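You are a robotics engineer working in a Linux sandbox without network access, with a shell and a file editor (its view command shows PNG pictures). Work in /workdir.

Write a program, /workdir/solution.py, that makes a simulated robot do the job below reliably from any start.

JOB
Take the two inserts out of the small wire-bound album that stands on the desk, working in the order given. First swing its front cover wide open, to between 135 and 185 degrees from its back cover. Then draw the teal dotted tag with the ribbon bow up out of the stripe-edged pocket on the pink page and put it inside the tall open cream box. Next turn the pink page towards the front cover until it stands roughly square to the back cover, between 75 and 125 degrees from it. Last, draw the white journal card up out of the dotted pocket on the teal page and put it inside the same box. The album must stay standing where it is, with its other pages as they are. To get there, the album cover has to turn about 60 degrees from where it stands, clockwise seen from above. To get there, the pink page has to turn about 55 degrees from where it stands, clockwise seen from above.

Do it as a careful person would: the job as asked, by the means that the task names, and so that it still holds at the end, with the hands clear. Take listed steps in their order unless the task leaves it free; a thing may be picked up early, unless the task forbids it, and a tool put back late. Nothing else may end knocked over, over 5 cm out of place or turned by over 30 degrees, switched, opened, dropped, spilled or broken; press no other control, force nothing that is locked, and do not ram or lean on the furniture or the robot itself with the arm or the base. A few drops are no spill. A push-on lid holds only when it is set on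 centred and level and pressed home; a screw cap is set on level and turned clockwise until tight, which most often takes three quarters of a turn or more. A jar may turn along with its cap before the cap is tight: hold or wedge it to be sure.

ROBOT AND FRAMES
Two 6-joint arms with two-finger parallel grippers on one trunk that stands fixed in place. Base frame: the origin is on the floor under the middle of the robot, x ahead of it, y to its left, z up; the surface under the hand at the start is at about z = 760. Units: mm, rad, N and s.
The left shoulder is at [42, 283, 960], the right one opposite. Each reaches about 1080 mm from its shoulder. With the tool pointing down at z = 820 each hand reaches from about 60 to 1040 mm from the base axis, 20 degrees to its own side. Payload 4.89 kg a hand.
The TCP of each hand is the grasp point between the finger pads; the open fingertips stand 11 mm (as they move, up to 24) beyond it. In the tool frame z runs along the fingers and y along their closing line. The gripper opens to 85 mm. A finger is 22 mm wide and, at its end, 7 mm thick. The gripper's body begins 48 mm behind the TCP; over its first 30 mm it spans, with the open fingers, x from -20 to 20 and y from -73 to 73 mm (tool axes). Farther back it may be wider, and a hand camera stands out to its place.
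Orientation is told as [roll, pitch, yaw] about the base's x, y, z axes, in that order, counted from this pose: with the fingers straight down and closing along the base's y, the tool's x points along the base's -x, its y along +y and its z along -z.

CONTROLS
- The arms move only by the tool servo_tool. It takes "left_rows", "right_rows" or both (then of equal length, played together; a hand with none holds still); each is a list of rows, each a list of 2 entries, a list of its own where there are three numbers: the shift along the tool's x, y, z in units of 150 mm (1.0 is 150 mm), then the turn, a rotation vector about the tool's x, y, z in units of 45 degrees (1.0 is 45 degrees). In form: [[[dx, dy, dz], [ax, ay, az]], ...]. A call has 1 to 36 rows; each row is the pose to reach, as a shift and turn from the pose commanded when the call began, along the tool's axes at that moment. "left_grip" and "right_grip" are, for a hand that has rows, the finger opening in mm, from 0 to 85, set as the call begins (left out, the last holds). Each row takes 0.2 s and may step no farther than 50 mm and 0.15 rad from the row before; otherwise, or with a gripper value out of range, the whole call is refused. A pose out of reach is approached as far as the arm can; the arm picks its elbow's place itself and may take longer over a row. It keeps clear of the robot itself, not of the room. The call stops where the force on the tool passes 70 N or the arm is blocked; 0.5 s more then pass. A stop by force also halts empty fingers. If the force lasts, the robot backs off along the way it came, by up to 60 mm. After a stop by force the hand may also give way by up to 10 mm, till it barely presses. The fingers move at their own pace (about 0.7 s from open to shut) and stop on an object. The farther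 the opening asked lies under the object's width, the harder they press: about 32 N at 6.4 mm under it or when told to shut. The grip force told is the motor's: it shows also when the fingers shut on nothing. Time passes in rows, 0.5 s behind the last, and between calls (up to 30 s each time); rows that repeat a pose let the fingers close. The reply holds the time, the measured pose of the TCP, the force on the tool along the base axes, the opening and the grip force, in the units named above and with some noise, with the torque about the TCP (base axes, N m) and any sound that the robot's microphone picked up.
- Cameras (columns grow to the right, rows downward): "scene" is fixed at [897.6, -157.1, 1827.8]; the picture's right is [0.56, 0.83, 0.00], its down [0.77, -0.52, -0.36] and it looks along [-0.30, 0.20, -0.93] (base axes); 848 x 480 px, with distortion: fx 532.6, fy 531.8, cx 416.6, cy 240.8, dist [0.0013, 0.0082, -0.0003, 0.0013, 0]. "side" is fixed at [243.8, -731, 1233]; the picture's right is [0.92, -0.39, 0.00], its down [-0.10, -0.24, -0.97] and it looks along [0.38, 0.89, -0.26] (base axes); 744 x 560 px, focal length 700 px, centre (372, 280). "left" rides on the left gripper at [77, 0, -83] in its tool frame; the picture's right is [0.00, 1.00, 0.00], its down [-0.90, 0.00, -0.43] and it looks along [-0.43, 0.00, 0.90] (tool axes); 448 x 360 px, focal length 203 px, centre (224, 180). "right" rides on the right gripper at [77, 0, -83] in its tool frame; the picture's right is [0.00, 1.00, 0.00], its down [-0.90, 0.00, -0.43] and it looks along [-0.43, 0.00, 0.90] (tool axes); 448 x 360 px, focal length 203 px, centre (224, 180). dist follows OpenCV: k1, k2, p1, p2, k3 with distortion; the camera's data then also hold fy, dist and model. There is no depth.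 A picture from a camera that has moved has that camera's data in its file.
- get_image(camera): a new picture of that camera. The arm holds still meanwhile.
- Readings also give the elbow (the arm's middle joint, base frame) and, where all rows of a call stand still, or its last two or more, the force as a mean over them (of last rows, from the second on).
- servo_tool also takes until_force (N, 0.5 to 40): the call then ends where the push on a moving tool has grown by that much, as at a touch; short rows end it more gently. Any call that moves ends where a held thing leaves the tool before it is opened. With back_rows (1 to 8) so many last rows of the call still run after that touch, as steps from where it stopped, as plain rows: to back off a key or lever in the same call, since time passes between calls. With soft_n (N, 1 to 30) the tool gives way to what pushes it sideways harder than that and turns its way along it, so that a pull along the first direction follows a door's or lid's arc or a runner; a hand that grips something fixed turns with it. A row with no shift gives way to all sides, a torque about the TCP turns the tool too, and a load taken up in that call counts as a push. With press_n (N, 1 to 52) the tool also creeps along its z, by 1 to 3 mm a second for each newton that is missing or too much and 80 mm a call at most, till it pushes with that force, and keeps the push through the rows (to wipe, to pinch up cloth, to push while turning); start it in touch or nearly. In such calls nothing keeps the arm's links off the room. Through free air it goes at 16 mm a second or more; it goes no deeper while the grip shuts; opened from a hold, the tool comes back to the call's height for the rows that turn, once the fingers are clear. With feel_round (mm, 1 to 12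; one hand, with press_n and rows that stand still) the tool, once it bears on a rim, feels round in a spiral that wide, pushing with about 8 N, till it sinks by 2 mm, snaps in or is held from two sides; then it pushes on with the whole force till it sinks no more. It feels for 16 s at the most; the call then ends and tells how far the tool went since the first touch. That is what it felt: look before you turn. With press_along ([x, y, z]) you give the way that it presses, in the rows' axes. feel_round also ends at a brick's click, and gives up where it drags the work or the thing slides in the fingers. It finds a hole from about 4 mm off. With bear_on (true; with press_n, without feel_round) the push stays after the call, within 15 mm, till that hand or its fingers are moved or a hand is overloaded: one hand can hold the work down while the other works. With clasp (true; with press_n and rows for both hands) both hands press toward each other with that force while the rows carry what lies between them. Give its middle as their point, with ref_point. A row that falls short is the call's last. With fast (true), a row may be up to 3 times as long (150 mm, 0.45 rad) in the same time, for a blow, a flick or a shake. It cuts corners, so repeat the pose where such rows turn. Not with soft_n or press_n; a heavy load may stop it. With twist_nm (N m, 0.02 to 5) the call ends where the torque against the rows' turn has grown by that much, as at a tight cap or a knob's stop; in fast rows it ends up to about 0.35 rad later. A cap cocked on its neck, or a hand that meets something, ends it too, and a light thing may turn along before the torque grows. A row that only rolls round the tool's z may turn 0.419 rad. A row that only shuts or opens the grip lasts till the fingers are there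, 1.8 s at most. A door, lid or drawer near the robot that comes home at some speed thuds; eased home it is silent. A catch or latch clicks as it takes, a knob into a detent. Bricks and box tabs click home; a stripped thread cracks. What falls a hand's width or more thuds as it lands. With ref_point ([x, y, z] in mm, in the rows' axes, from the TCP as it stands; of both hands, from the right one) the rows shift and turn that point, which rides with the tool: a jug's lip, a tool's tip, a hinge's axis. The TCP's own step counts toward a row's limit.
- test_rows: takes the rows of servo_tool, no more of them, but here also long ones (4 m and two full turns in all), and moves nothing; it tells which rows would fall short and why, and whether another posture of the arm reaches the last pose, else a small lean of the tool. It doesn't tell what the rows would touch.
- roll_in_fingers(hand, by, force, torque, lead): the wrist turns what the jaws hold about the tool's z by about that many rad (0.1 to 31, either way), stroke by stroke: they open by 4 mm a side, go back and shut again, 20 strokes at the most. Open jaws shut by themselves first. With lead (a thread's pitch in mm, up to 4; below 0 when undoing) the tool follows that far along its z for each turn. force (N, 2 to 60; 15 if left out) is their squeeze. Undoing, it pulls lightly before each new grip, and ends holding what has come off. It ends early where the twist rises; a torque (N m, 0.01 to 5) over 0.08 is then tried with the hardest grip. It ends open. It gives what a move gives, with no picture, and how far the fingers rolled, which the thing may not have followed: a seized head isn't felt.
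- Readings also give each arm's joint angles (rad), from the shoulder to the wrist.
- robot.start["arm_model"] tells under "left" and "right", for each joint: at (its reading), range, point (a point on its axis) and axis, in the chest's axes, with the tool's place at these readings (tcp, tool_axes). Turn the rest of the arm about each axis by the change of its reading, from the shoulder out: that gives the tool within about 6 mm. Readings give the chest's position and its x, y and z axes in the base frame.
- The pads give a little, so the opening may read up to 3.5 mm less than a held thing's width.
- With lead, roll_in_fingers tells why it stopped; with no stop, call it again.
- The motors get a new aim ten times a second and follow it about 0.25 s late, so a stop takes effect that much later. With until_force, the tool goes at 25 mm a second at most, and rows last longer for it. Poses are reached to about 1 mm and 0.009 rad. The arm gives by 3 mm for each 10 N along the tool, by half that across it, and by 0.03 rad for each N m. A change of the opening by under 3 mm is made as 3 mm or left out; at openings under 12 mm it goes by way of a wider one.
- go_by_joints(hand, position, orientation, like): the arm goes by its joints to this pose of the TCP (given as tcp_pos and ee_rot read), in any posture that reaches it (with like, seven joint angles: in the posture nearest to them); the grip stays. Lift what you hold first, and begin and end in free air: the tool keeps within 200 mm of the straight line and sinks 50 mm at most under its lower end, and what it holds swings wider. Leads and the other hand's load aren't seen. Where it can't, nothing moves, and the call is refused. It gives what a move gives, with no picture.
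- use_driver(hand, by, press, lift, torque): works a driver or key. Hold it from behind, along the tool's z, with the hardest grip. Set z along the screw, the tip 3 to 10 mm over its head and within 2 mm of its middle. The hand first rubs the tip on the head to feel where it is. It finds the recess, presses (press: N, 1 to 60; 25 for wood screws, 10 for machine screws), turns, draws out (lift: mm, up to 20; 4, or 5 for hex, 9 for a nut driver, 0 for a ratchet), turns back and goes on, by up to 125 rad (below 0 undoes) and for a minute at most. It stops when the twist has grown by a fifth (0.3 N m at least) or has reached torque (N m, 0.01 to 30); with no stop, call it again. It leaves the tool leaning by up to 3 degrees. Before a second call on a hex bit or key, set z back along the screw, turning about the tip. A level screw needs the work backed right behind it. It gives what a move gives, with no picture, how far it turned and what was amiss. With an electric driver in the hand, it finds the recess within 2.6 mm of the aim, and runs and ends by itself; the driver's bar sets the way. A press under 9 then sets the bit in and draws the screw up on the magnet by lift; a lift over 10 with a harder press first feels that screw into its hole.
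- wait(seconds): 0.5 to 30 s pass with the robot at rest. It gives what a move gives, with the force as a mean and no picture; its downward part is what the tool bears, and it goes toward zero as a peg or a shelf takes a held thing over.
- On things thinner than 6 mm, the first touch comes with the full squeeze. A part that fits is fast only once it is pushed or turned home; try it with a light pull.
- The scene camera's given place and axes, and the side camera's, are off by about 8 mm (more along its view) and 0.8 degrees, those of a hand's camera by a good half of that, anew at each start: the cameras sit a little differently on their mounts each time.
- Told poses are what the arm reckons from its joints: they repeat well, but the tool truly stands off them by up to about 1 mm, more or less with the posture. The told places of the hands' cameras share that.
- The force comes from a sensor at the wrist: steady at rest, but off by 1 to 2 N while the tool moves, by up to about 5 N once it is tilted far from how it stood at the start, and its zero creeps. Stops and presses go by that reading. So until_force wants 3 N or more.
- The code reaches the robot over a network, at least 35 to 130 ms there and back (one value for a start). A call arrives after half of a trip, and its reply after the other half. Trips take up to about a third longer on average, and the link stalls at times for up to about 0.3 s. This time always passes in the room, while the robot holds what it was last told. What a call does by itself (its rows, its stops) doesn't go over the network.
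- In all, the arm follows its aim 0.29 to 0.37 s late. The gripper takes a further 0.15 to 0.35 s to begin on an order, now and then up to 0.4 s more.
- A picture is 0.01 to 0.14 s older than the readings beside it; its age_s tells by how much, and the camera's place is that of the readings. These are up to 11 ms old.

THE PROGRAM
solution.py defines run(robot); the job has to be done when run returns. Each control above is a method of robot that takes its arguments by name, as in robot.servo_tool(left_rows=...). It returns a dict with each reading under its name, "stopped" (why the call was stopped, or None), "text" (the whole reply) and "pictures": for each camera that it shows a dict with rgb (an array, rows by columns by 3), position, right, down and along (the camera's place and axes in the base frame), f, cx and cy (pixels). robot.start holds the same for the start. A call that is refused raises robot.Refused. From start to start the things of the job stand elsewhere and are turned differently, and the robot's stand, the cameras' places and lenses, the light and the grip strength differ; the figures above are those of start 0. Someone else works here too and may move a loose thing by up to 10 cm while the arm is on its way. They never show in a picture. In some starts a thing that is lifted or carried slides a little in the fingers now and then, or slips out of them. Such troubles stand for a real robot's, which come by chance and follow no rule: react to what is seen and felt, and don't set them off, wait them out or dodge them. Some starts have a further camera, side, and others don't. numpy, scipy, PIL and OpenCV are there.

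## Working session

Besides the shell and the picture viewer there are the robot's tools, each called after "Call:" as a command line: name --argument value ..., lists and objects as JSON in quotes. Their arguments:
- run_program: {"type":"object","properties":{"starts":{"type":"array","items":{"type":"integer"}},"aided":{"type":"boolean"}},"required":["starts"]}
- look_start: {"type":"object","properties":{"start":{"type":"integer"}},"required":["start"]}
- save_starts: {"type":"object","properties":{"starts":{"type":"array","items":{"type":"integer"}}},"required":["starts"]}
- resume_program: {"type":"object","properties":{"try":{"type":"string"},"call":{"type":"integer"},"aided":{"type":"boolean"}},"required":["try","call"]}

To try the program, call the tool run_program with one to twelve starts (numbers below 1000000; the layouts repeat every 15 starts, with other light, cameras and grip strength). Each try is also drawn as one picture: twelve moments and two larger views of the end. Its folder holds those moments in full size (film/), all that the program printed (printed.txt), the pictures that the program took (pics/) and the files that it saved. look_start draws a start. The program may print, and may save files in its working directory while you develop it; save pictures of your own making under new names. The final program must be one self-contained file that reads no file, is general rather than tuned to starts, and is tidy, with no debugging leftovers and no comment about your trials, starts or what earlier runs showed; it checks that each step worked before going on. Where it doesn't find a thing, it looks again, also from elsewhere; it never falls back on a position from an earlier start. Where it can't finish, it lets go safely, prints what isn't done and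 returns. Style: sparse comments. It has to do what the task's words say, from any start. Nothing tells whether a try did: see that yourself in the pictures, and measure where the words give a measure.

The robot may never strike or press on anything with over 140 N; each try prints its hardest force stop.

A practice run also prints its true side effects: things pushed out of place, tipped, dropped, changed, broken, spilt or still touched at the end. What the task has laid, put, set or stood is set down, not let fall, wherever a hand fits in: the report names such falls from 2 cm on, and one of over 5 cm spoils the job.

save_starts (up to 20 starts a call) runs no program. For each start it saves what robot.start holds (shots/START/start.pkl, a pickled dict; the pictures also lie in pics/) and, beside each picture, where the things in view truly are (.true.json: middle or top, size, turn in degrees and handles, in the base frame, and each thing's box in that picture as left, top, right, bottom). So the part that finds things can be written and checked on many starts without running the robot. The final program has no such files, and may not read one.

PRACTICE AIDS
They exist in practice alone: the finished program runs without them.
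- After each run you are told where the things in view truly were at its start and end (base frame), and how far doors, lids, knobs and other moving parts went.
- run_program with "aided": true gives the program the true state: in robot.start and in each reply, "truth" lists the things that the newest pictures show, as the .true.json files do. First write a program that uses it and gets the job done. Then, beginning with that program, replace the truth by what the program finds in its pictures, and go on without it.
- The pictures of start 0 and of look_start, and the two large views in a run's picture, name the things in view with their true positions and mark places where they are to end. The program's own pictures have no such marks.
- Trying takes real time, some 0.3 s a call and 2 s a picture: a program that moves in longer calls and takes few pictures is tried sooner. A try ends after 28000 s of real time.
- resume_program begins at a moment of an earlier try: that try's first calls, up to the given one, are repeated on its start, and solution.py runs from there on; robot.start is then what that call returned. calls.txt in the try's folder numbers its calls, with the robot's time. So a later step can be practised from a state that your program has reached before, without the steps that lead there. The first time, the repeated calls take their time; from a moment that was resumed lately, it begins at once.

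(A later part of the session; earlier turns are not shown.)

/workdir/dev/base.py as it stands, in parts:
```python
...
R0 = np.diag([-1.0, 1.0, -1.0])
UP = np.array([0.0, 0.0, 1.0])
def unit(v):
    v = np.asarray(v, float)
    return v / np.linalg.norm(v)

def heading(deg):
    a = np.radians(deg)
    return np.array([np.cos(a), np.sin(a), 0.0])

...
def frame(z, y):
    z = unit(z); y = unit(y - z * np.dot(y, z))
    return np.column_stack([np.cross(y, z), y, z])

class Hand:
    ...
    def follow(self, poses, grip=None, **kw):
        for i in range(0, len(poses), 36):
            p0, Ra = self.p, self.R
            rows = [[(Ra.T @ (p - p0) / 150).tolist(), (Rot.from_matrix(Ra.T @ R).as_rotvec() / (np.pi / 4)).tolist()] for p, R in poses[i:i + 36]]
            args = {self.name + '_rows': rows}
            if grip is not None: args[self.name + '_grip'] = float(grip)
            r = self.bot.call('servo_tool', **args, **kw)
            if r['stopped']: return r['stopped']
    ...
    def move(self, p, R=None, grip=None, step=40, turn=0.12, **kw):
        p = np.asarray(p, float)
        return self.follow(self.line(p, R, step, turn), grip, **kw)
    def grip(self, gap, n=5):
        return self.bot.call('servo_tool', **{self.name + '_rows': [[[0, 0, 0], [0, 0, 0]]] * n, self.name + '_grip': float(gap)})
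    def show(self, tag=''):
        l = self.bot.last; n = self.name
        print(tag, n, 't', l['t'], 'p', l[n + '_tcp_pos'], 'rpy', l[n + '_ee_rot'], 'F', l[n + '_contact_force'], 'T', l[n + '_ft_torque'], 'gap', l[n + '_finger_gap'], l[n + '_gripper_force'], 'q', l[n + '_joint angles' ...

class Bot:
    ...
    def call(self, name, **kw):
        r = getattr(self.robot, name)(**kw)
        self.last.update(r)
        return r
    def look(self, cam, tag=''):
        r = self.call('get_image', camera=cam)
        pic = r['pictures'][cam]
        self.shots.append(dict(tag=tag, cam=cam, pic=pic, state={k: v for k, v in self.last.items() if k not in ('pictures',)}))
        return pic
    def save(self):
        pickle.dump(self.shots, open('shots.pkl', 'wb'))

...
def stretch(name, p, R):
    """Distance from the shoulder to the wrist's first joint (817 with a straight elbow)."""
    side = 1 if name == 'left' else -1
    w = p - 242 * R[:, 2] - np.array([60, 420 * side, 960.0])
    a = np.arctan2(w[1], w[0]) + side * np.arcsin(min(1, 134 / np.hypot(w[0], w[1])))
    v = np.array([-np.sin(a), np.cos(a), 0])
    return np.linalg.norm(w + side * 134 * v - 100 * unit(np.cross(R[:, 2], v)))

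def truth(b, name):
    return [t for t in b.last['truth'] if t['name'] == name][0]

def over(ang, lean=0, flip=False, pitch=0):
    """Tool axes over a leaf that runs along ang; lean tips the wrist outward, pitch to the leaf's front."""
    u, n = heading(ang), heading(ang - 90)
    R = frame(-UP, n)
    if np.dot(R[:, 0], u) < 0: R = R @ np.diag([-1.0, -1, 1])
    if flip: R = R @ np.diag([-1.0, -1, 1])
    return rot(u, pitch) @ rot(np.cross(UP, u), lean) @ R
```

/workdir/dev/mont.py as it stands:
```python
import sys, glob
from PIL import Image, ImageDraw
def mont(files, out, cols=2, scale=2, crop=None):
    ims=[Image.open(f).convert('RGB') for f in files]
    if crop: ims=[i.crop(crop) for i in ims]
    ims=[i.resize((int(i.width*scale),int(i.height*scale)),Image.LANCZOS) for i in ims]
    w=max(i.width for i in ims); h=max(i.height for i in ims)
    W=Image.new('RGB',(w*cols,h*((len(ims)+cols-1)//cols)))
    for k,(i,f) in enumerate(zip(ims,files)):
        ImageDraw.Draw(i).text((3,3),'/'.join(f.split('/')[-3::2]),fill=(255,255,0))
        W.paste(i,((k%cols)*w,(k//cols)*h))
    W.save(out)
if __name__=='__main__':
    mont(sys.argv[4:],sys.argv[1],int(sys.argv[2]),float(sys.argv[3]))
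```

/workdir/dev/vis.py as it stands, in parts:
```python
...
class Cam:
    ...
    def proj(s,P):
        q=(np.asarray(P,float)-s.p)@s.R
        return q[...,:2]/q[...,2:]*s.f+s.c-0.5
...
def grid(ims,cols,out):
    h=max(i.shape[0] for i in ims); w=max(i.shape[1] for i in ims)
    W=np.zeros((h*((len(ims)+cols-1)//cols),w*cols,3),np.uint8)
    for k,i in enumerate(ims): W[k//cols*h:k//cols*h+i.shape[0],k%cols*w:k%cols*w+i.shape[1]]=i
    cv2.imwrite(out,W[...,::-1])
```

```bash
cd /workdir; cut -c1-330 runs/008_start10/printed.txt | head -14; cat runs/008_start10/calls.txt | tr '\n' ';'; python3 -c "
import sys; sys.path.insert(0,'dev')
from mont import mont; import glob
mont(sorted(glob.glob('runs/008_start10/film/*.png')),'pics/m.png',4,1,(180,60,640,420))"; ls runs/008_start10/film
```

```text
   T [('album', 158.7, [927.0, 218.0, 822.0], None, None, None)]
lean 40 pitch 0
at right t 25.0 p [931.9, 69.5, 912.5] rpy [0.01, 0.702, -2.177] F [0.9, -0.6, 0.9] T [0.0, 0.13, 0.08] gap 15.6 0.1 q [0.278, 1.141, 0.0, 0.672, 2.398, 1.157, 2.583] stop None
shut right t 27.4 p [931.0, 70.2, 912.7] rpy [0.014, 0.702, -2.171] F [0.6, 0.2, 1.5] T [-0.05, 0.09, 0.19] gap 3.1 34.4 q [0.279, 1.14, 0.0, 0.677, 2.402, 1.159, 2.581] stop None
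   T [('album', 158.7, [927.0, 218.0, 822.0], None, None, None), ('dotte', None, [938.0, 80.0, 840.0], -126.0, 1, [776.0, 904.0]), ('pink ', 46.3, [922.0, 55.0, 820.0], None, None, None), ('journ', None, [987.0, 1.0, 848.0], -86.0, 0, [806.0, 890.0]), ('scrap', None, [994.0, 38.0, 823.0], -90.0, 0, [760.0, 885.0]), ('teal ', 6.6
lift right t 28.5 p [931.7, 68.2, 918.3] rpy [0.0, 0.697, -2.18] F [1.2, -0.6, 0.0] T [-0.04, 0.05, 0.07] gap 3.1 34.0 q [0.276, 1.138, 0.0, 0.661, 2.374, 1.154, 2.581] stop None
   T [('album', 167.4, [941.0, 223.0, 822.0], None, None, None), ('dotte', None, [938.0, 79.0, 845.0], -126.0, 2, [781.0, 910.0]), ('pink ', 47.1, [922.0, 54.0, 821.0], None, None, None), ('journ', None, [1003.0, 2.0, 848.0], -79.0, 2, [806.0, 890.0]), ('scrap', None, [995.0, 36.0, 823.0], -89.0, 1, [759.0, 886.0]), ('gold ', -0
lift right t 29.8 p [930.4, 69.8, 933.2] rpy [0.0, 0.697, -2.18] F [1.1, -0.8, -0.5] T [-0.01, 0.07, 0.07] gap 3.1 34.0 q [0.278, 1.124, 0.0, 0.649, 2.349, 1.154, 2.583] stop None
   T [('album', 182.8, [962.0, 229.0, 822.0], None, None, None), ('dotte', None, [936.0, 80.0, 860.0], -126.0, 2, [796.0, 925.0]), ('pink ', 48.3, [918.0, 55.0, 822.0], None, None, None), ('journ', None, [1003.0, 3.0, 848.0], -78.0, 2, [806.0, 890.0]), ('scrap', None, [993.0, 37.0, 823.0], -88.0, 2, [759.0, 887.0]), ('gold ', -0
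lift right t 32.2 p [931.7, 69.3, 975.7] rpy [0.0, 0.697, -2.18] F [0.6, -0.9, 0.1] T [0.01, 0.03, 0.07] gap 3.1 33.9 q [0.278, 1.098, 0.0, 0.59, 2.264, 1.152, 2.581] stop None
   T [('album', 184.3, [960.0, 230.0, 822.0], None, None, None), ('dotte', None, [936.0, 80.0, 903.0], -126.0, 3, [838.0, 967.0]), ('pink ', 48.8, [916.0, 55.0, 823.0], None, None, None), ('journ', None, [1002.0, 3.0, 848.0], -77.0, 3, [806.0, 890.0]), ('scrap', None, [992.0, 38.0, 823.0], -87.0, 2, [759.0, 887.0]), ('gold ', -0
lift right t 34.7 p [930.4, 69.2, 1018.6] rpy [-0.003, 0.696, -2.19] F [0.9, -0.6, 0.2] T [0.05, 0.09, 0.09] gap 3.1 34.0 q [0.278, 1.08, 0.0, 0.518, 2.176, 1.155, 2.592] stop None
   T [('album', 183.2, [957.0, 230.0, 822.0], None, None, None), ('dotte', None, [934.0, 81.0, 946.0], -126.0, 4, [881.0, 1010.0]), ('pink ', 48.2, [914.0, 55.0, 820.0], None, None, None), ('journ', None, [998.0, 4.0, 848.0], -77.0, 0, [806.0, 890.0]), ('scrap', None, [989.0, 38.0, 822.0], -88.0, 0, [760.0, 885.0]), ('gold ', 0.
   T [('dotte', None, [711.0, -82.0, 1035.0], -157.0, 21, [963.0, 1106.0]), ('journ', None, [998.0, 4.0, 848.0], -77.0, 0, [806.0, 890.0])]
1 2.7 s servo_tool;2 4.3 s servo_tool;3 9.6 s servo_tool;4 10.9 s servo_tool;5 11.9 s servo_tool;6 12.0 s get_image;7 14.5 s servo_tool;8 16.3 s servo_tool;9 19.9 s servo_tool;10 22.2 s servo_tool;11 22.3 s get_image;12 24.1 s servo_tool;13 25.0 s servo_tool;14 25.1 s get_image;15 27.4 s servo_tool;16 27.4 s get_image;17 28.5 s servo_tool;18 29.8 s servo_tool;19 32.2 s servo_tool;20 34.7 s servo_tool;21 34.7 s get_image;22 36.2 s servo_tool;23 36.3 s get_image;24 38.4 s servo_tool;25 38.4 s get_image;26 42.1 s servo_tool;27 42.2 s get_image;28 45.7 s servo_tool;29 48.1 s servo_tool;30 48.2 s get_image;31 49.6 s servo_tool;32 52.8 s servo_tool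;33 54.6 s servo_tool;34 55.6 s servo_tool;35 56.8 s servo_tool;36 57.7 s servo_tool;37 57.8 s get_image;38 61.0 s servo_tool;00_0s.png
01_10s.png
02_16s.png
03_22s.png
04_27s.png
05_35s.png
06_35s.png
07_42s.png
08_48s.png
09_55s.png
10_61s.png
11_61s.png
```

View /workdir/pics/m.png

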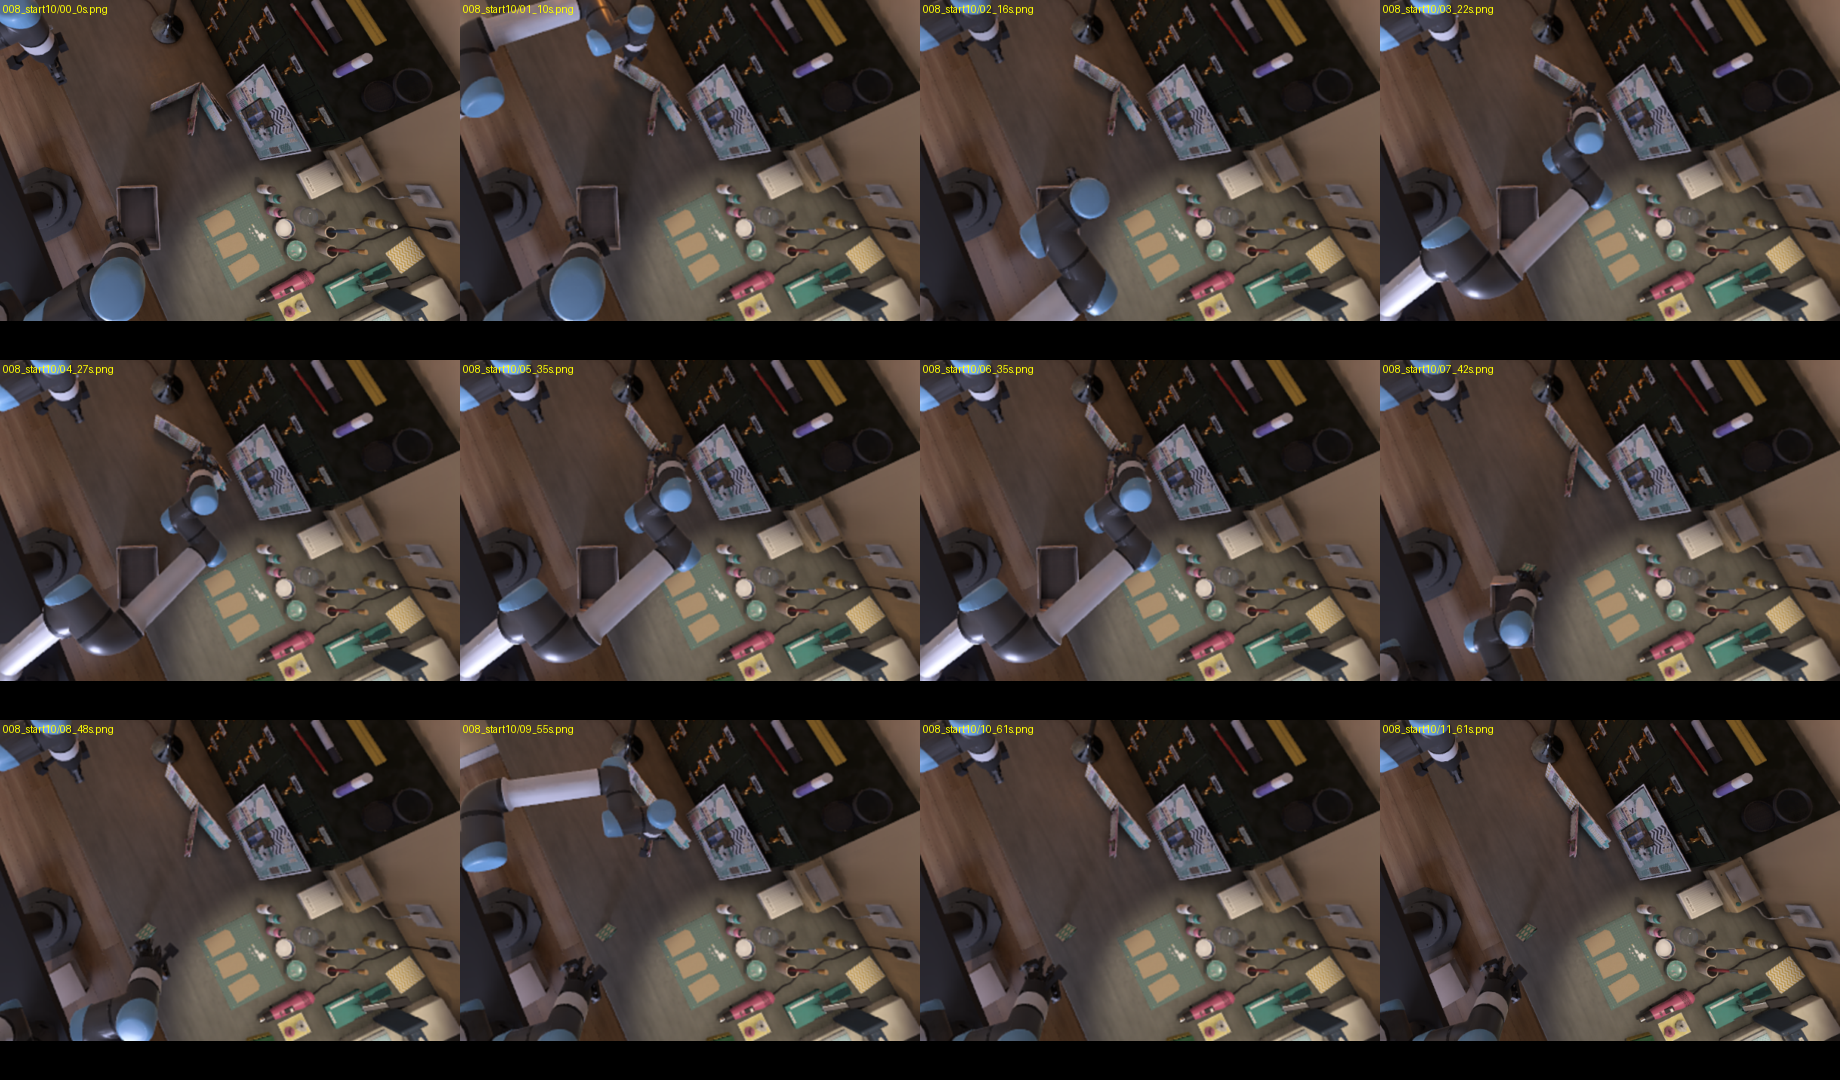

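```bash
cd /workdir; P=runs/008_start10/pics; python3 -c "
import sys; sys.path.insert(0,'dev')
from mont import mont; import glob
f=[x for x in sorted(glob.glob('$P/*right.png')) if '000_' not in x]
mont(f[:6],'pics/m.png',3,2.6,(104,40,344,300))"
```

```text
(no output)
```

View /workdir/pics/m.png

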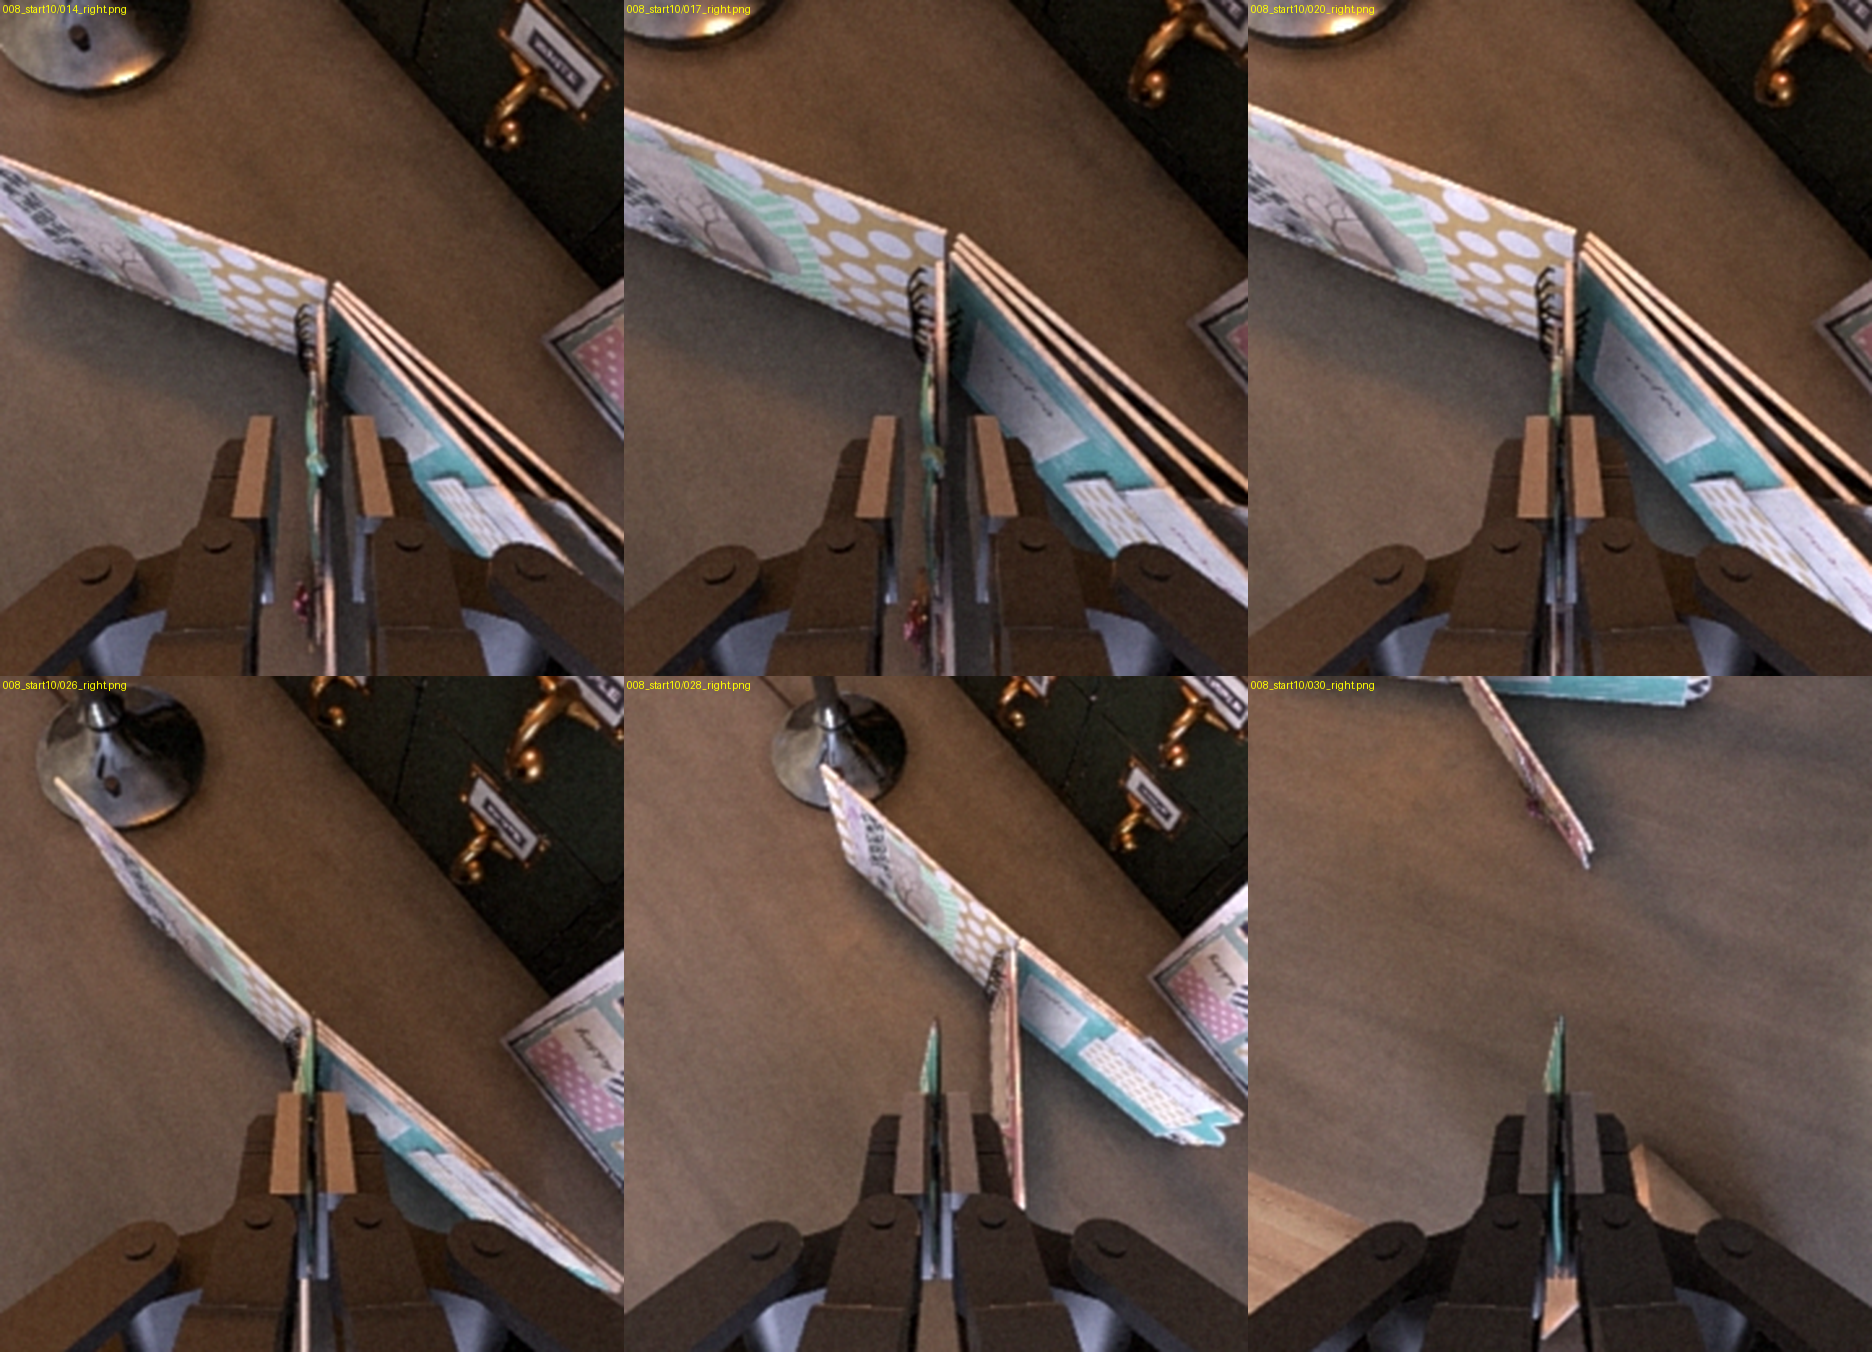

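```bash
cd /workdir; cat >> dev/base.py <<'E'

TIP = 23.5
def arm_plane(name, p, z):
    side = 1 if name == 'left' else -1
    w = p - 242 * z - np.array([60, 420 * side, 960.0])
    a = np.arctan2(w[1], w[0]) + side * np.arcsin(min(1, 134 / np.hypot(w[0], w[1])))
    return np.array([-np.sin(a), np.cos(a), 0])

def roll_of(name, p, R):
    x0 = unit(np.cross(arm_plane(name, p, R[:, 2]), R[:, 2]))
    return np.arctan2(np.cross(x0, R[:, 0]) @ R[:, 2], x0 @ R[:, 0])

def with_roll(name, p, z, roll):
    x0 = unit(np.cross(arm_plane(name, p, z), z))
    x = x0 * np.cos(roll) + np.cross(z, x0) * np.sin(roll)
    return np.column_stack([x, np.cross(z, x), z])

def _line(self, p, R=None, step=40, turn=0.12, start=None):
    p0, Ra = start or (self.p, self.R)
    R = Ra if R is None else R
    r0, r1 = roll_of(self.name, p0, Ra), roll_of(self.name, p, R)
    if abs(r1) > 2.85: print('ROLL', r1)
    if stretch(self.name, p, R) > 812: print('REACH', stretch(self.name, p, R))
    n = int(max(1, np.ceil(np.linalg.norm(p - p0) / step)))
    while True:
        out = []
        for k in np.arange(1, n + 1) / n:
            q = p0 + (p - p0) * k
            out.append((q, with_roll(self.name, q, unit(Ra[:, 2] * (1 - k) + R[:, 2] * k), r0 + (r1 - r0) * k)))
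        Rs = [Ra] + [o[1] for o in out]
        worst = max(Rot.from_matrix(a.T @ c).magnitude() for a, c in zip(Rs, Rs[1:]))
        if worst <= turn and (n > 1 or abs(r1 - r0) < 1): return out
        n = max(n + 1, int(n * worst / turn))
Hand.line = _line

def pinch(point, R):
    """TCP that puts the pads' lowest corner at point."""
    side = -np.sign(R[2, 0]) if abs(R[2, 0]) > 0.05 else 0
    return point - TIP * R[:, 2] - 11 * side * R[:, 0]

def choose(point, ang, lift, leans, pitches):
    for pitch in pitches:
        for lean in leans:
            R = over(ang, lean, True, pitch)
            if max(stretch('right', pinch(point + h * UP, R), R) for h in (0, lift)) < 803:
                print('lean', lean, 'pitch', pitch); return R

def tr(b, *names):
    o = []
    for t in b.last['truth']:
        if any(n in t['name'] for n in names):
            o.append(f"{t['name'].split()[0]} " + (f"{t['now']}" if 'now' in t else f"{[int(x) for x in t['centre']]} y{t['yaw']:.0f} t{t['tilt']} {[int(x) for x in t['foot_top_z']]}"))
    print('   T', ' | '.join(o))

def _show(self, tag=''):
    l = self.bot.last; n = self.name
    print(tag, n[0], 't', l['t'], 'p', l[n + '_tcp_pos'], 'F', l[n + '_contact_force'], 'gap', l[n + '_finger_gap'], l[n + '_gripper_force'], 'stop' if l['stopped'] else '')
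Hand.show = _show
ALB = ('tag', 'card', 'page', 'album')

def swing(b, H, piv, r, off, a0, a1):
    H.move(piv + r * heading(a0) + off * heading(a0 - 90) + 960 * UP, over(a0), grip=20)
    H.move(H.p - 72 * UP, step=15)
    H.follow([(piv + r * heading(a) + off * heading(a - 90) + 888 * UP, over(a)) for a in np.linspace(a0, a1, 24)[1:]])
    H.move(H.p + 8 * heading(a1 + 90), step=4)
    H.move(H.p + 45 * UP); b.look(H.name)

def hold(b, H, r=150, f=5):
    t = truth(b, 'album cover'); piv = np.array(t['pivot']); piv[2] = 0; a = 280 - t['now']
    p = piv + r * heading(a) + 5 * heading(a - 90)
    H.move(p + 925 * UP, over(a), grip=0); H.grip(0)
    H.move(p + 903 * UP, over(a), step=2, until_force=3)
    H.follow([(H.p, H.R)] * 8, press_n=f, bear_on=True); H.show('hold')
E
cat > dev/e6.py <<'E'
def take(b, H, piv, ang, s, n, low, lift, leans, pitches, gap):
    u, nn = heading(ang), heading(ang - 90)
    point = piv + s * u + n * nn + low * UP
    R = choose(point, ang, lift, leans, pitches)
    p = pinch(point, R)
    H.move(p + 100 * UP + 100 * heading(200), R, grip=gap)
    H.move(p + 30 * UP, R); b.look('right', 'above')
    H.move(p, R, step=8); H.move(p, R); H.show('at'); b.look('right', 'at'); tr(b, *ALB)
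    H.grip(0); H.show('shut'); b.look('right', 'shut'); tr(b, *ALB)
    for h in (5, 20, lift * 0.6, lift):
        H.move(p + h * UP, R, step=5); H.show('lift'); b.left.show('      '); tr(b, *ALB)
    b.look('right', 'lifted')
    H.move(p + 190 * UP + 100 * heading(200), R); b.look('right', 'lifted'); tr(b, *ALB)

def run(robot):
    b = Bot(robot)
    L, Rr = b.left, b.right
    piv = np.array(truth(b, 'album cover')['pivot']); piv[2] = 0
    swing(b, L, piv, 150, 5, 180, 180 - 51); tr(b, *ALB)
    hold(b, L); tr(b, *ALB)
    piv = np.array(truth(b, 'album cover')['pivot']); piv[2] = 0
    t = truth(b, 'dotted tag'); ang = 280 - truth(b, 'pink page')['now']
    n = (np.array(t['centre']) - piv) @ heading(ang - 90); print('n', n)
    take(b, Rr, piv, ang, 83, n, 887.5, 105, (0, 10, 20, 25, 30, 35, 40, 45), (0, 5, 10), 16)
    c = robot.start['pictures']['side']
    p = c['position'] + 330 * c['along']; p[2] = 1200
    a = np.degrees(np.arctan2(c['along'][1], c['along'][0]))
    Rr.move(p, over(a + 90)); b.look('side')
    Rr.move(p, over(a + 180)); b.look('side')
    b.save()
E
cat dev/base.py dev/e6.py > solution.py
```

```text
(no output)
```

Call:
run_program --starts '[0]' --aided true

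```text
start 0: the program ran to its end; ended at 51 s after 29 calls; force stops 0; side effects: album cover is still touched; dotted tag is still touched; picture: runs/009_start0/film.png
truly, at the start (base frame, mm): album cover middle [826.0, 135.0, 822.0], turned to 100.0 degrees (shut 0.0, open 194.0); dotted tag middle [890.0, 81.0, 840.0], turned -125.0 degrees; photo box middle [521.0, -136.0, 848.0], turned 136.0 degrees; pink page middle [875.0, 56.0, 820.0], turned to 45.0 degrees (shut 0.0, open 186.0); journal card middle [937.0, 1.0, 848.0], turned -86.0 degrees
truly, at the end (base frame, mm): album cover middle [863.0, 208.0, 822.0], turned to 151.7 degrees (shut 0.0, open 194.0); dotted tag middle [375.0, -430.0, 1126.0], turned 66.0 degrees; photo box middle [521.0, -136.0, 848.0], turned 136.0 degrees; pink page middle [872.0, 56.0, 820.0], turned to 50.4 degrees (shut 0.0, open 186.0); journal card middle [959.0, 3.0, 848.0], turned -76.0 degrees; lamp button middle [926.0, 393.0, 789.0], slid to -0.0 (shut 0.0, open 4.0); scrapbook album middle [949.0, 38.0, 823.0], turned -87.0 degrees; metal table lamp middle [950.0, 434.0, 1081.0], turned -90.0 degrees; gold dotted page middle [956.0, 35.0, 826.0], turned to 0.0 degrees (shut 0.0, open 178.0); teal page middle [953.0, 33.0, 824.0], turned to 0.0 degrees (shut 0.0, open 182.0); purple drawer middle [1221.0, 173.0, 908.0], slid to 0.0 (shut 0.0, open 240.0); blue drawer middle [1221.0, 336.0, 908.0], slid to 0.0 (shut 0.0, open 240.0); scrapbook layout middle [1055.0, -85.0, 913.0], turned -90.0 degrees; yellow drawer middle [1221.0, 173.0, 1009.0], slid to 0.0 (shut 0.0, open 240.0); white drawer middle [1221.0, 173.0, 808.0], slid to 0.0 (shut 0.0, open 240.0); red drawer middle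 [1221.0, 336.0, 1009.0], slid to 0.0 (shut 0.0, open 240.0)
truly, parts that move: album cover turns from 0 (shut) to 194 (open) degrees: 100 at the start, 100 to 151.7 on the way, 151.7 at the end; pink page turns from 0 (shut) to 186 (open) degrees: 45 at the start, 45 to 50.4 on the way, 50.4 at the end; teal page turns from 0 (shut) to 182 (open) degrees: 6.8 at the start, -0 to 7.1 on the way, 0 at the end; gold dotted page turns from 0 (shut) to 178 (open) degrees: 3.2 at the start, -0 to 3.2 on the way, 0 at the end; lamp button slides from 0 (shut) to 4 (open) mm: -0 at the start, -0 to -0 on the way, -0 at the end; yellow drawer slides from 0 (shut) to 240 (open) mm: 0 at the start, 0 to 0 on the way, 0 at the end; purple drawer slides from 0 (shut) to 240 (open) mm: 0 at the start, 0 to 0 on the way, 0 at the end; blue drawer slides from 0 (shut) to 240 (open) mm: 0 at the start, 0 to 0 on the way, 0 at the end
   T album 148.6 | dotted [889, 80, 840] y-124 t0 [776, 904] | pink 45.2 | journal [937, 1, 848] y-86 t0 [806, 890] | scrapbook [944, 38, 822] y-90 t0 [760, 885] | teal 6.8 | gold 3.1
hold l t 21.0 p [831.4, 245.1, 907.7] F [-0.5, 0.0, 6.3] gap 0.0 21.8 
   T album 148.6 | dotted [889, 80, 840] y-124 t0 [776, 904] | pink 45.2 | journal [937, 1, 848] y-86 t0 [806, 890] | scrapbook [944, 38, 823] y-90 t0 [760, 885] | teal 6.8 | gold 3.1
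n 2.806322644415035
lean 25 pitch 0
at r t 30.0 p [877.6, 62.9, 912.9] F [-0.6, 0.7, -0.3] gap 15.8 0.1 
   T album 148.6 | dotted [889, 80, 840] y-124 t0 [776, 904] | pink 45.2 | journal [937, 1, 848] y-86 t0 [806, 890] | teal 6.8 | scrapbook [944, 38, 823] y-90 t0 [760, 885] | gold 3.1
shut r t 32.3 p [876.7, 63.8, 912.8] F [-2.5, 2.1, -0.4] gap 3.2 27.2 
   T album 148.8 | dotted [889, 80, 840] y-125 t0 [776, 904] | pink 45.9 | journal [937, 1, 848] y-86 t0 [806, 890] | teal 7.1 | scrapbook [945, 38, 823] y-89 t0 [760, 885] | gold 3.1
lift r t 34.1 p [877.1, 62.7, 917.7] F [-2.5, 2.3, -2.7] gap 3.2 27.1 
       l t 34.1 p [832.1, 244.4, 907.9] F [2.2, -1.2, 4.1] gap 0.0 22.1 
   T album 150.4 | dotted [890, 80, 845] y-125 t1 [780, 909] | pink 48.1 | journal [945, 1, 848] y-83 t0 [806, 890] | teal 5.8 | scrapbook [949, 38, 823] y-88 t0 [760, 885] | gold 2.3
lift r t 35.7 p [877.1, 62.9, 933.7] F [-1.7, 1.1, -2.4] gap 3.2 27.5 
       l t 35.7 p [832.2, 244.5, 907.8] F [2.5, -1.1, 5.0] gap 0.0 21.7 
   T album 150.4 | dotted [890, 80, 861] y-126 t1 [796, 925] | pink 48.6 | journal [947, 2, 849] y-82 t1 [806, 891] | scrapbook [949, 39, 823] y-87 t0 [760, 886] | teal 4.9 | gold 1.7
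lift r t 38.3 p [877.5, 62.7, 977.0] F [-0.5, 0.4, -0.7] gap 3.6 27.6 
       l t 38.3 p [831.9, 244.4, 907.8] F [0.6, -1.2, 5.3] gap 0.0 21.2 
   T album 151.1 | dotted [889, 80, 904] y-126 t1 [839, 968] | pink 49.7 | journal [959, 4, 849] y-76 t1 [807, 891] | scrapbook [949, 38, 823] y-87 t1 [760, 887] | gold -0.0 | teal -0.0
lift r t 40.8 p [877.1, 62.2, 1018.1] F [-0.3, 0.9, -0.5] gap 3.6 27.4 
       l t 40.8 p [831.7, 244.2, 907.8] F [0.3, -1.3, 4.8] gap 0.0 21.7 
   T album 151.1 | dotted [888, 79, 945] y-126 t2 [880, 1009] | pink 50.4 | journal [959, 4, 849] y-76 t1 [807, 891] | scrapbook [949, 38, 823] y-87 t1 [760, 887] | gold -0.0 | teal -0.0
   T album 151.2 | dotted [794, 46, 1030] y-126 t1 [966, 1095] | pink 50.4 | journal [959, 4, 849] y-76 t1 [806, 891] | scrapbook [949, 38, 823] y-87 t1 [760, 886] | gold -0.0 | teal -0.0
```

```bash
cd /workdir; cat > dev/t2.py <<'E'
from vis import *
S=pickle.load(open('runs/009_start0/shots.pkl','rb'))
ims=[]
for s,ax in zip(S[-2:],(0,1)):
    c=Cam(s['pic']); st=s['state']; p=np.array(st['right_tcp_pos']); R=Rot.from_euler('xyz',st['right_ee_rot']).as_matrix()@R0
    k=5
    A,Z=np.meshgrid(np.arange(-90,70,1/k),np.arange(-10,170,1/k))
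    uv=c.proj(p+A[...,None]*R[:,ax]+Z[...,None]*R[:,2]).astype(np.float32)
    im=cv2.remap(c.rgb,uv[...,0],uv[...,1],cv2.INTER_CUBIC); im=(255*(im/255.)**0.6).astype(np.uint8)
    ims.append(im)
grid(ims,2,'pics/m.png')
ims=[cv2.resize(s['pic']['rgb'][120:280,190:260],None,fx=6,fy=6,interpolation=cv2.INTER_CUBIC) for s in S if s['cam']=='right']
grid(ims[:4],4,'pics/m2.png')
E
python3 dev/t2.py
```

```text
(no output)
```

View /workdir/pics/m.png

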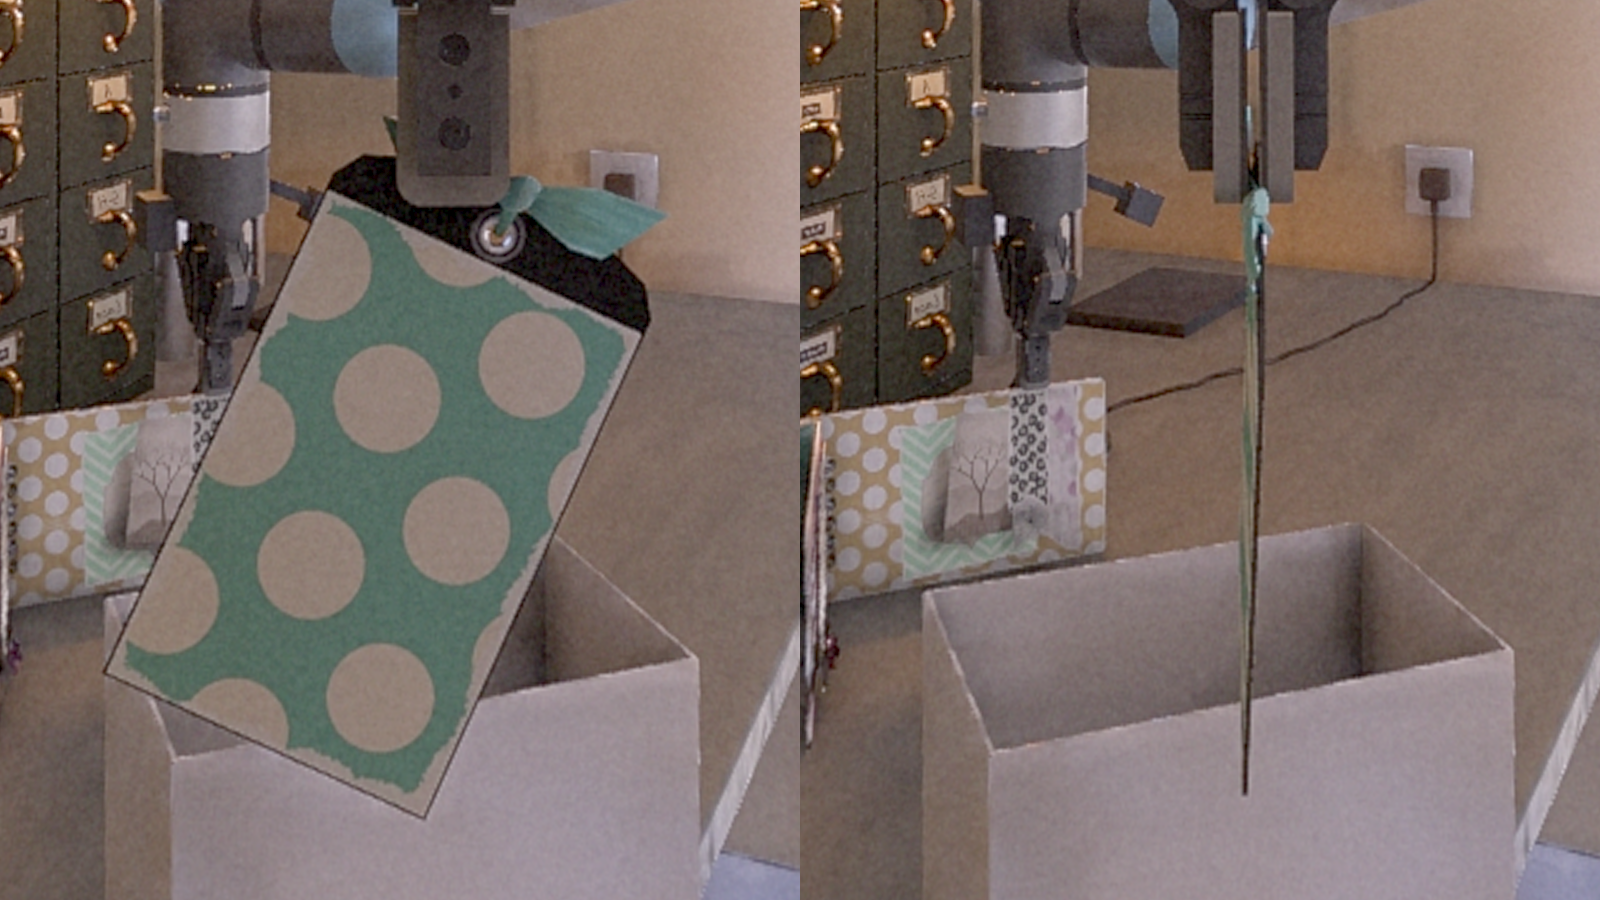

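View /workdir/pics/m2.png

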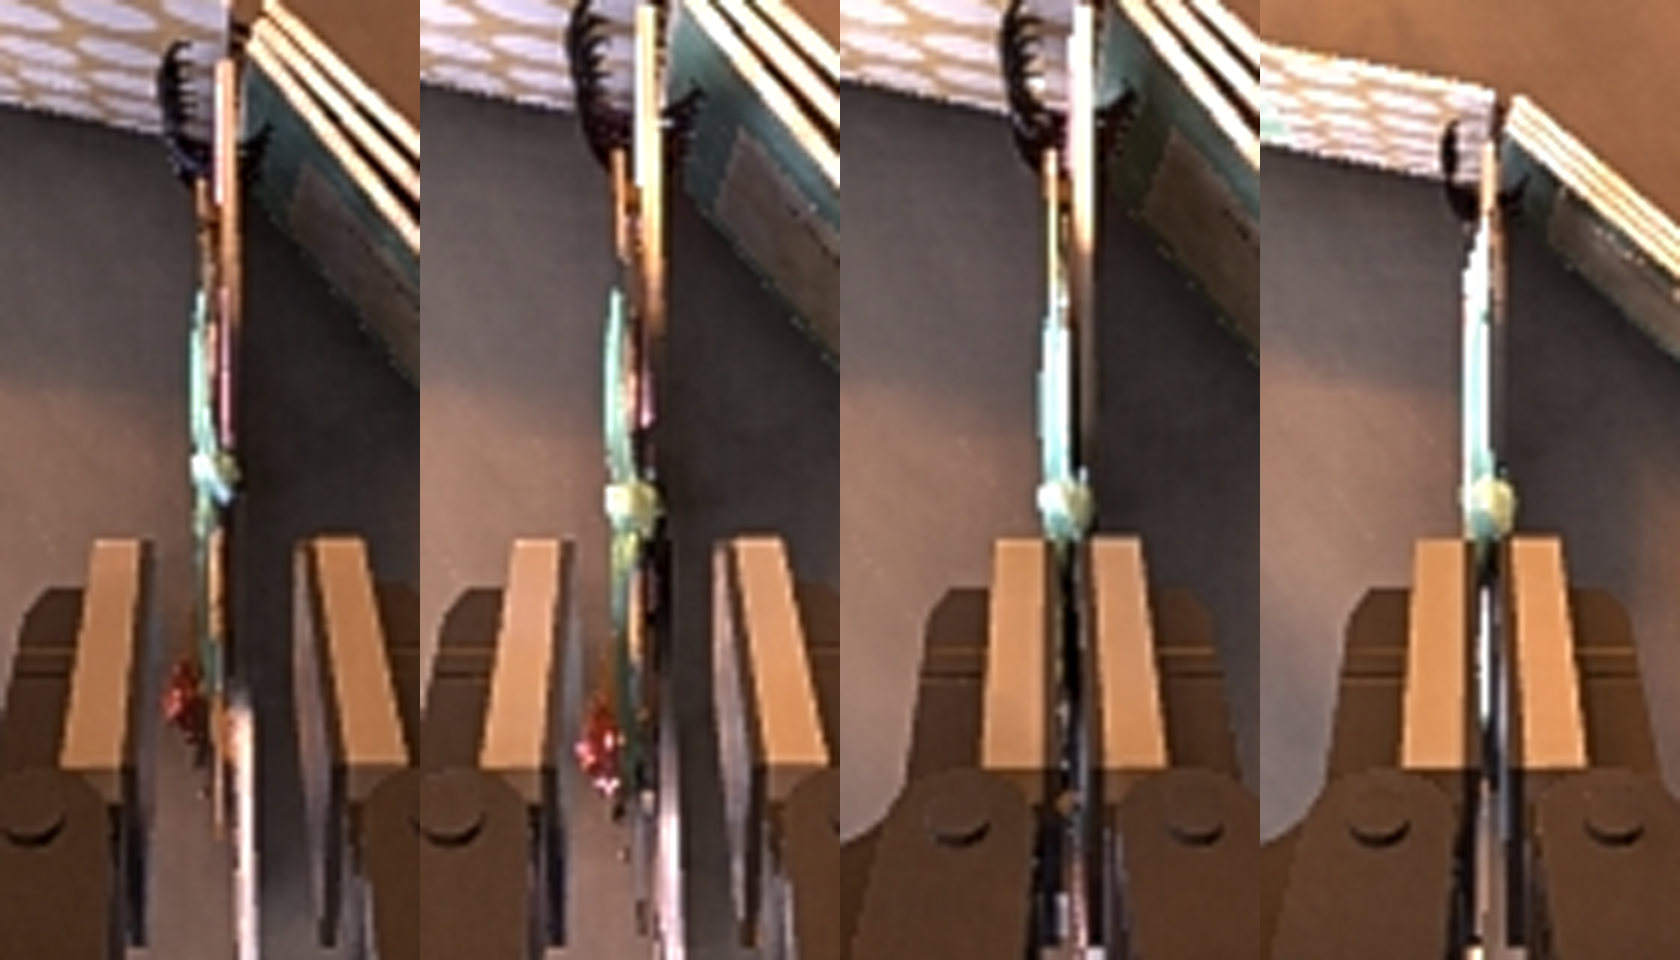

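```bash
cd /workdir; cat >> dev/base.py <<'E'

def hold(b, H, f=8, s=22):
    t = truth(b, 'album cover'); piv = np.array(t['pivot']); piv[2] = 0
    pt = piv + s * heading(276) - 6 * heading(186) + 885 * UP
    g, beta = heading(115), 35
    z = -np.cos(np.radians(beta)) * UP - np.sin(np.radians(beta)) * g
    R = frame(z, -g)
    if R[0, 0] < 0: R = R @ np.diag([-1.0, -1, 1])
    low = -np.sign(R[2, 1]) * R[:, 1]
    p = pt - TIP * z - 6.5 * low
    print('hold roll', roll_of('left', p, R), stretch('left', p, R))
    H.move(H.p + 50 * UP, grip=0)
    H.move(p + 70 * UP, R, grip=0); H.move(p + 8 * UP, R); H.move(p + 8 * UP, R); b.look('left')
    H.move(p - 5 * UP, R, step=1.5, until_force=3); H.show('touch'); print(H.p - p)
    H.follow([(H.p, H.R)] * 8, press_n=f, bear_on=True, press_along=(H.R.T @ -UP).tolist()); H.show('hold')

def mean_force(b, H, n=6):
    b.call('wait', seconds=0.6)
    return H.force

def rel(H, d, n=1, **kw):
    d = H.R.T @ np.asarray(d, float) / 150
    return H.bot.call('servo_tool', **{H.name + '_rows': [[(d * k / n).tolist(), [0, 0, 0]] for k in range(1, n + 1)]}, **kw)
E
cat > dev/e7.py <<'E'
def run(robot):
    b = Bot(robot)
    L, H = b.left, b.right
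    piv = np.array(truth(b, 'album cover')['pivot']); piv[2] = 0
    swing(b, L, piv, 150, 5, 180, 180 - 51); tr(b, *ALB)
    hold(b, L); tr(b, *ALB)
    piv = np.array(truth(b, 'album cover')['pivot']); piv[2] = 0
    ang = 235.3; u, nn = heading(ang), heading(ang - 90)
    R = over(ang, 40, True)
    p = pinch(piv + 80 * u + 4.5 * nn + 887.5 * UP, R)
    H.move(p + 100 * UP + 100 * heading(220), R, grip=16)
    H.move(p + 30 * UP, R); b.look('right', 'above'); print(b.last['text'][-200:], H.p - p)
    H.move(p, R, step=8)
    for i in range(4):
        print('err', (H.p - p).round(2), Rot.from_matrix(H.R @ R.T).as_rotvec().round(4)); H.move(p, R)
    b.look('right', 'at'); tr(b, *ALB)
    f0 = mean_force(b, H); l0 = L.force; print(f0, l0)
    H.grip(0); b.look('right', 'shut'); tr(b, *ALB)
    for d in [0] + [0.5] * 5 + [-0.5] * 10 + [0.5] * 5:
        rel(H, d * nn); f = mean_force(b, H) - f0
        print('n', ((H.p - p) @ nn).round(2), 'F', (f @ nn).round(2), f[2].round(2), 'Tz', b.last['right_ft_torque'], 'L', (L.force - l0).round(1), L.p)
    tr(b, *ALB)
    b.save()
E
cat dev/base.py dev/e7.py > solution.py
```

```text
(no output)
```

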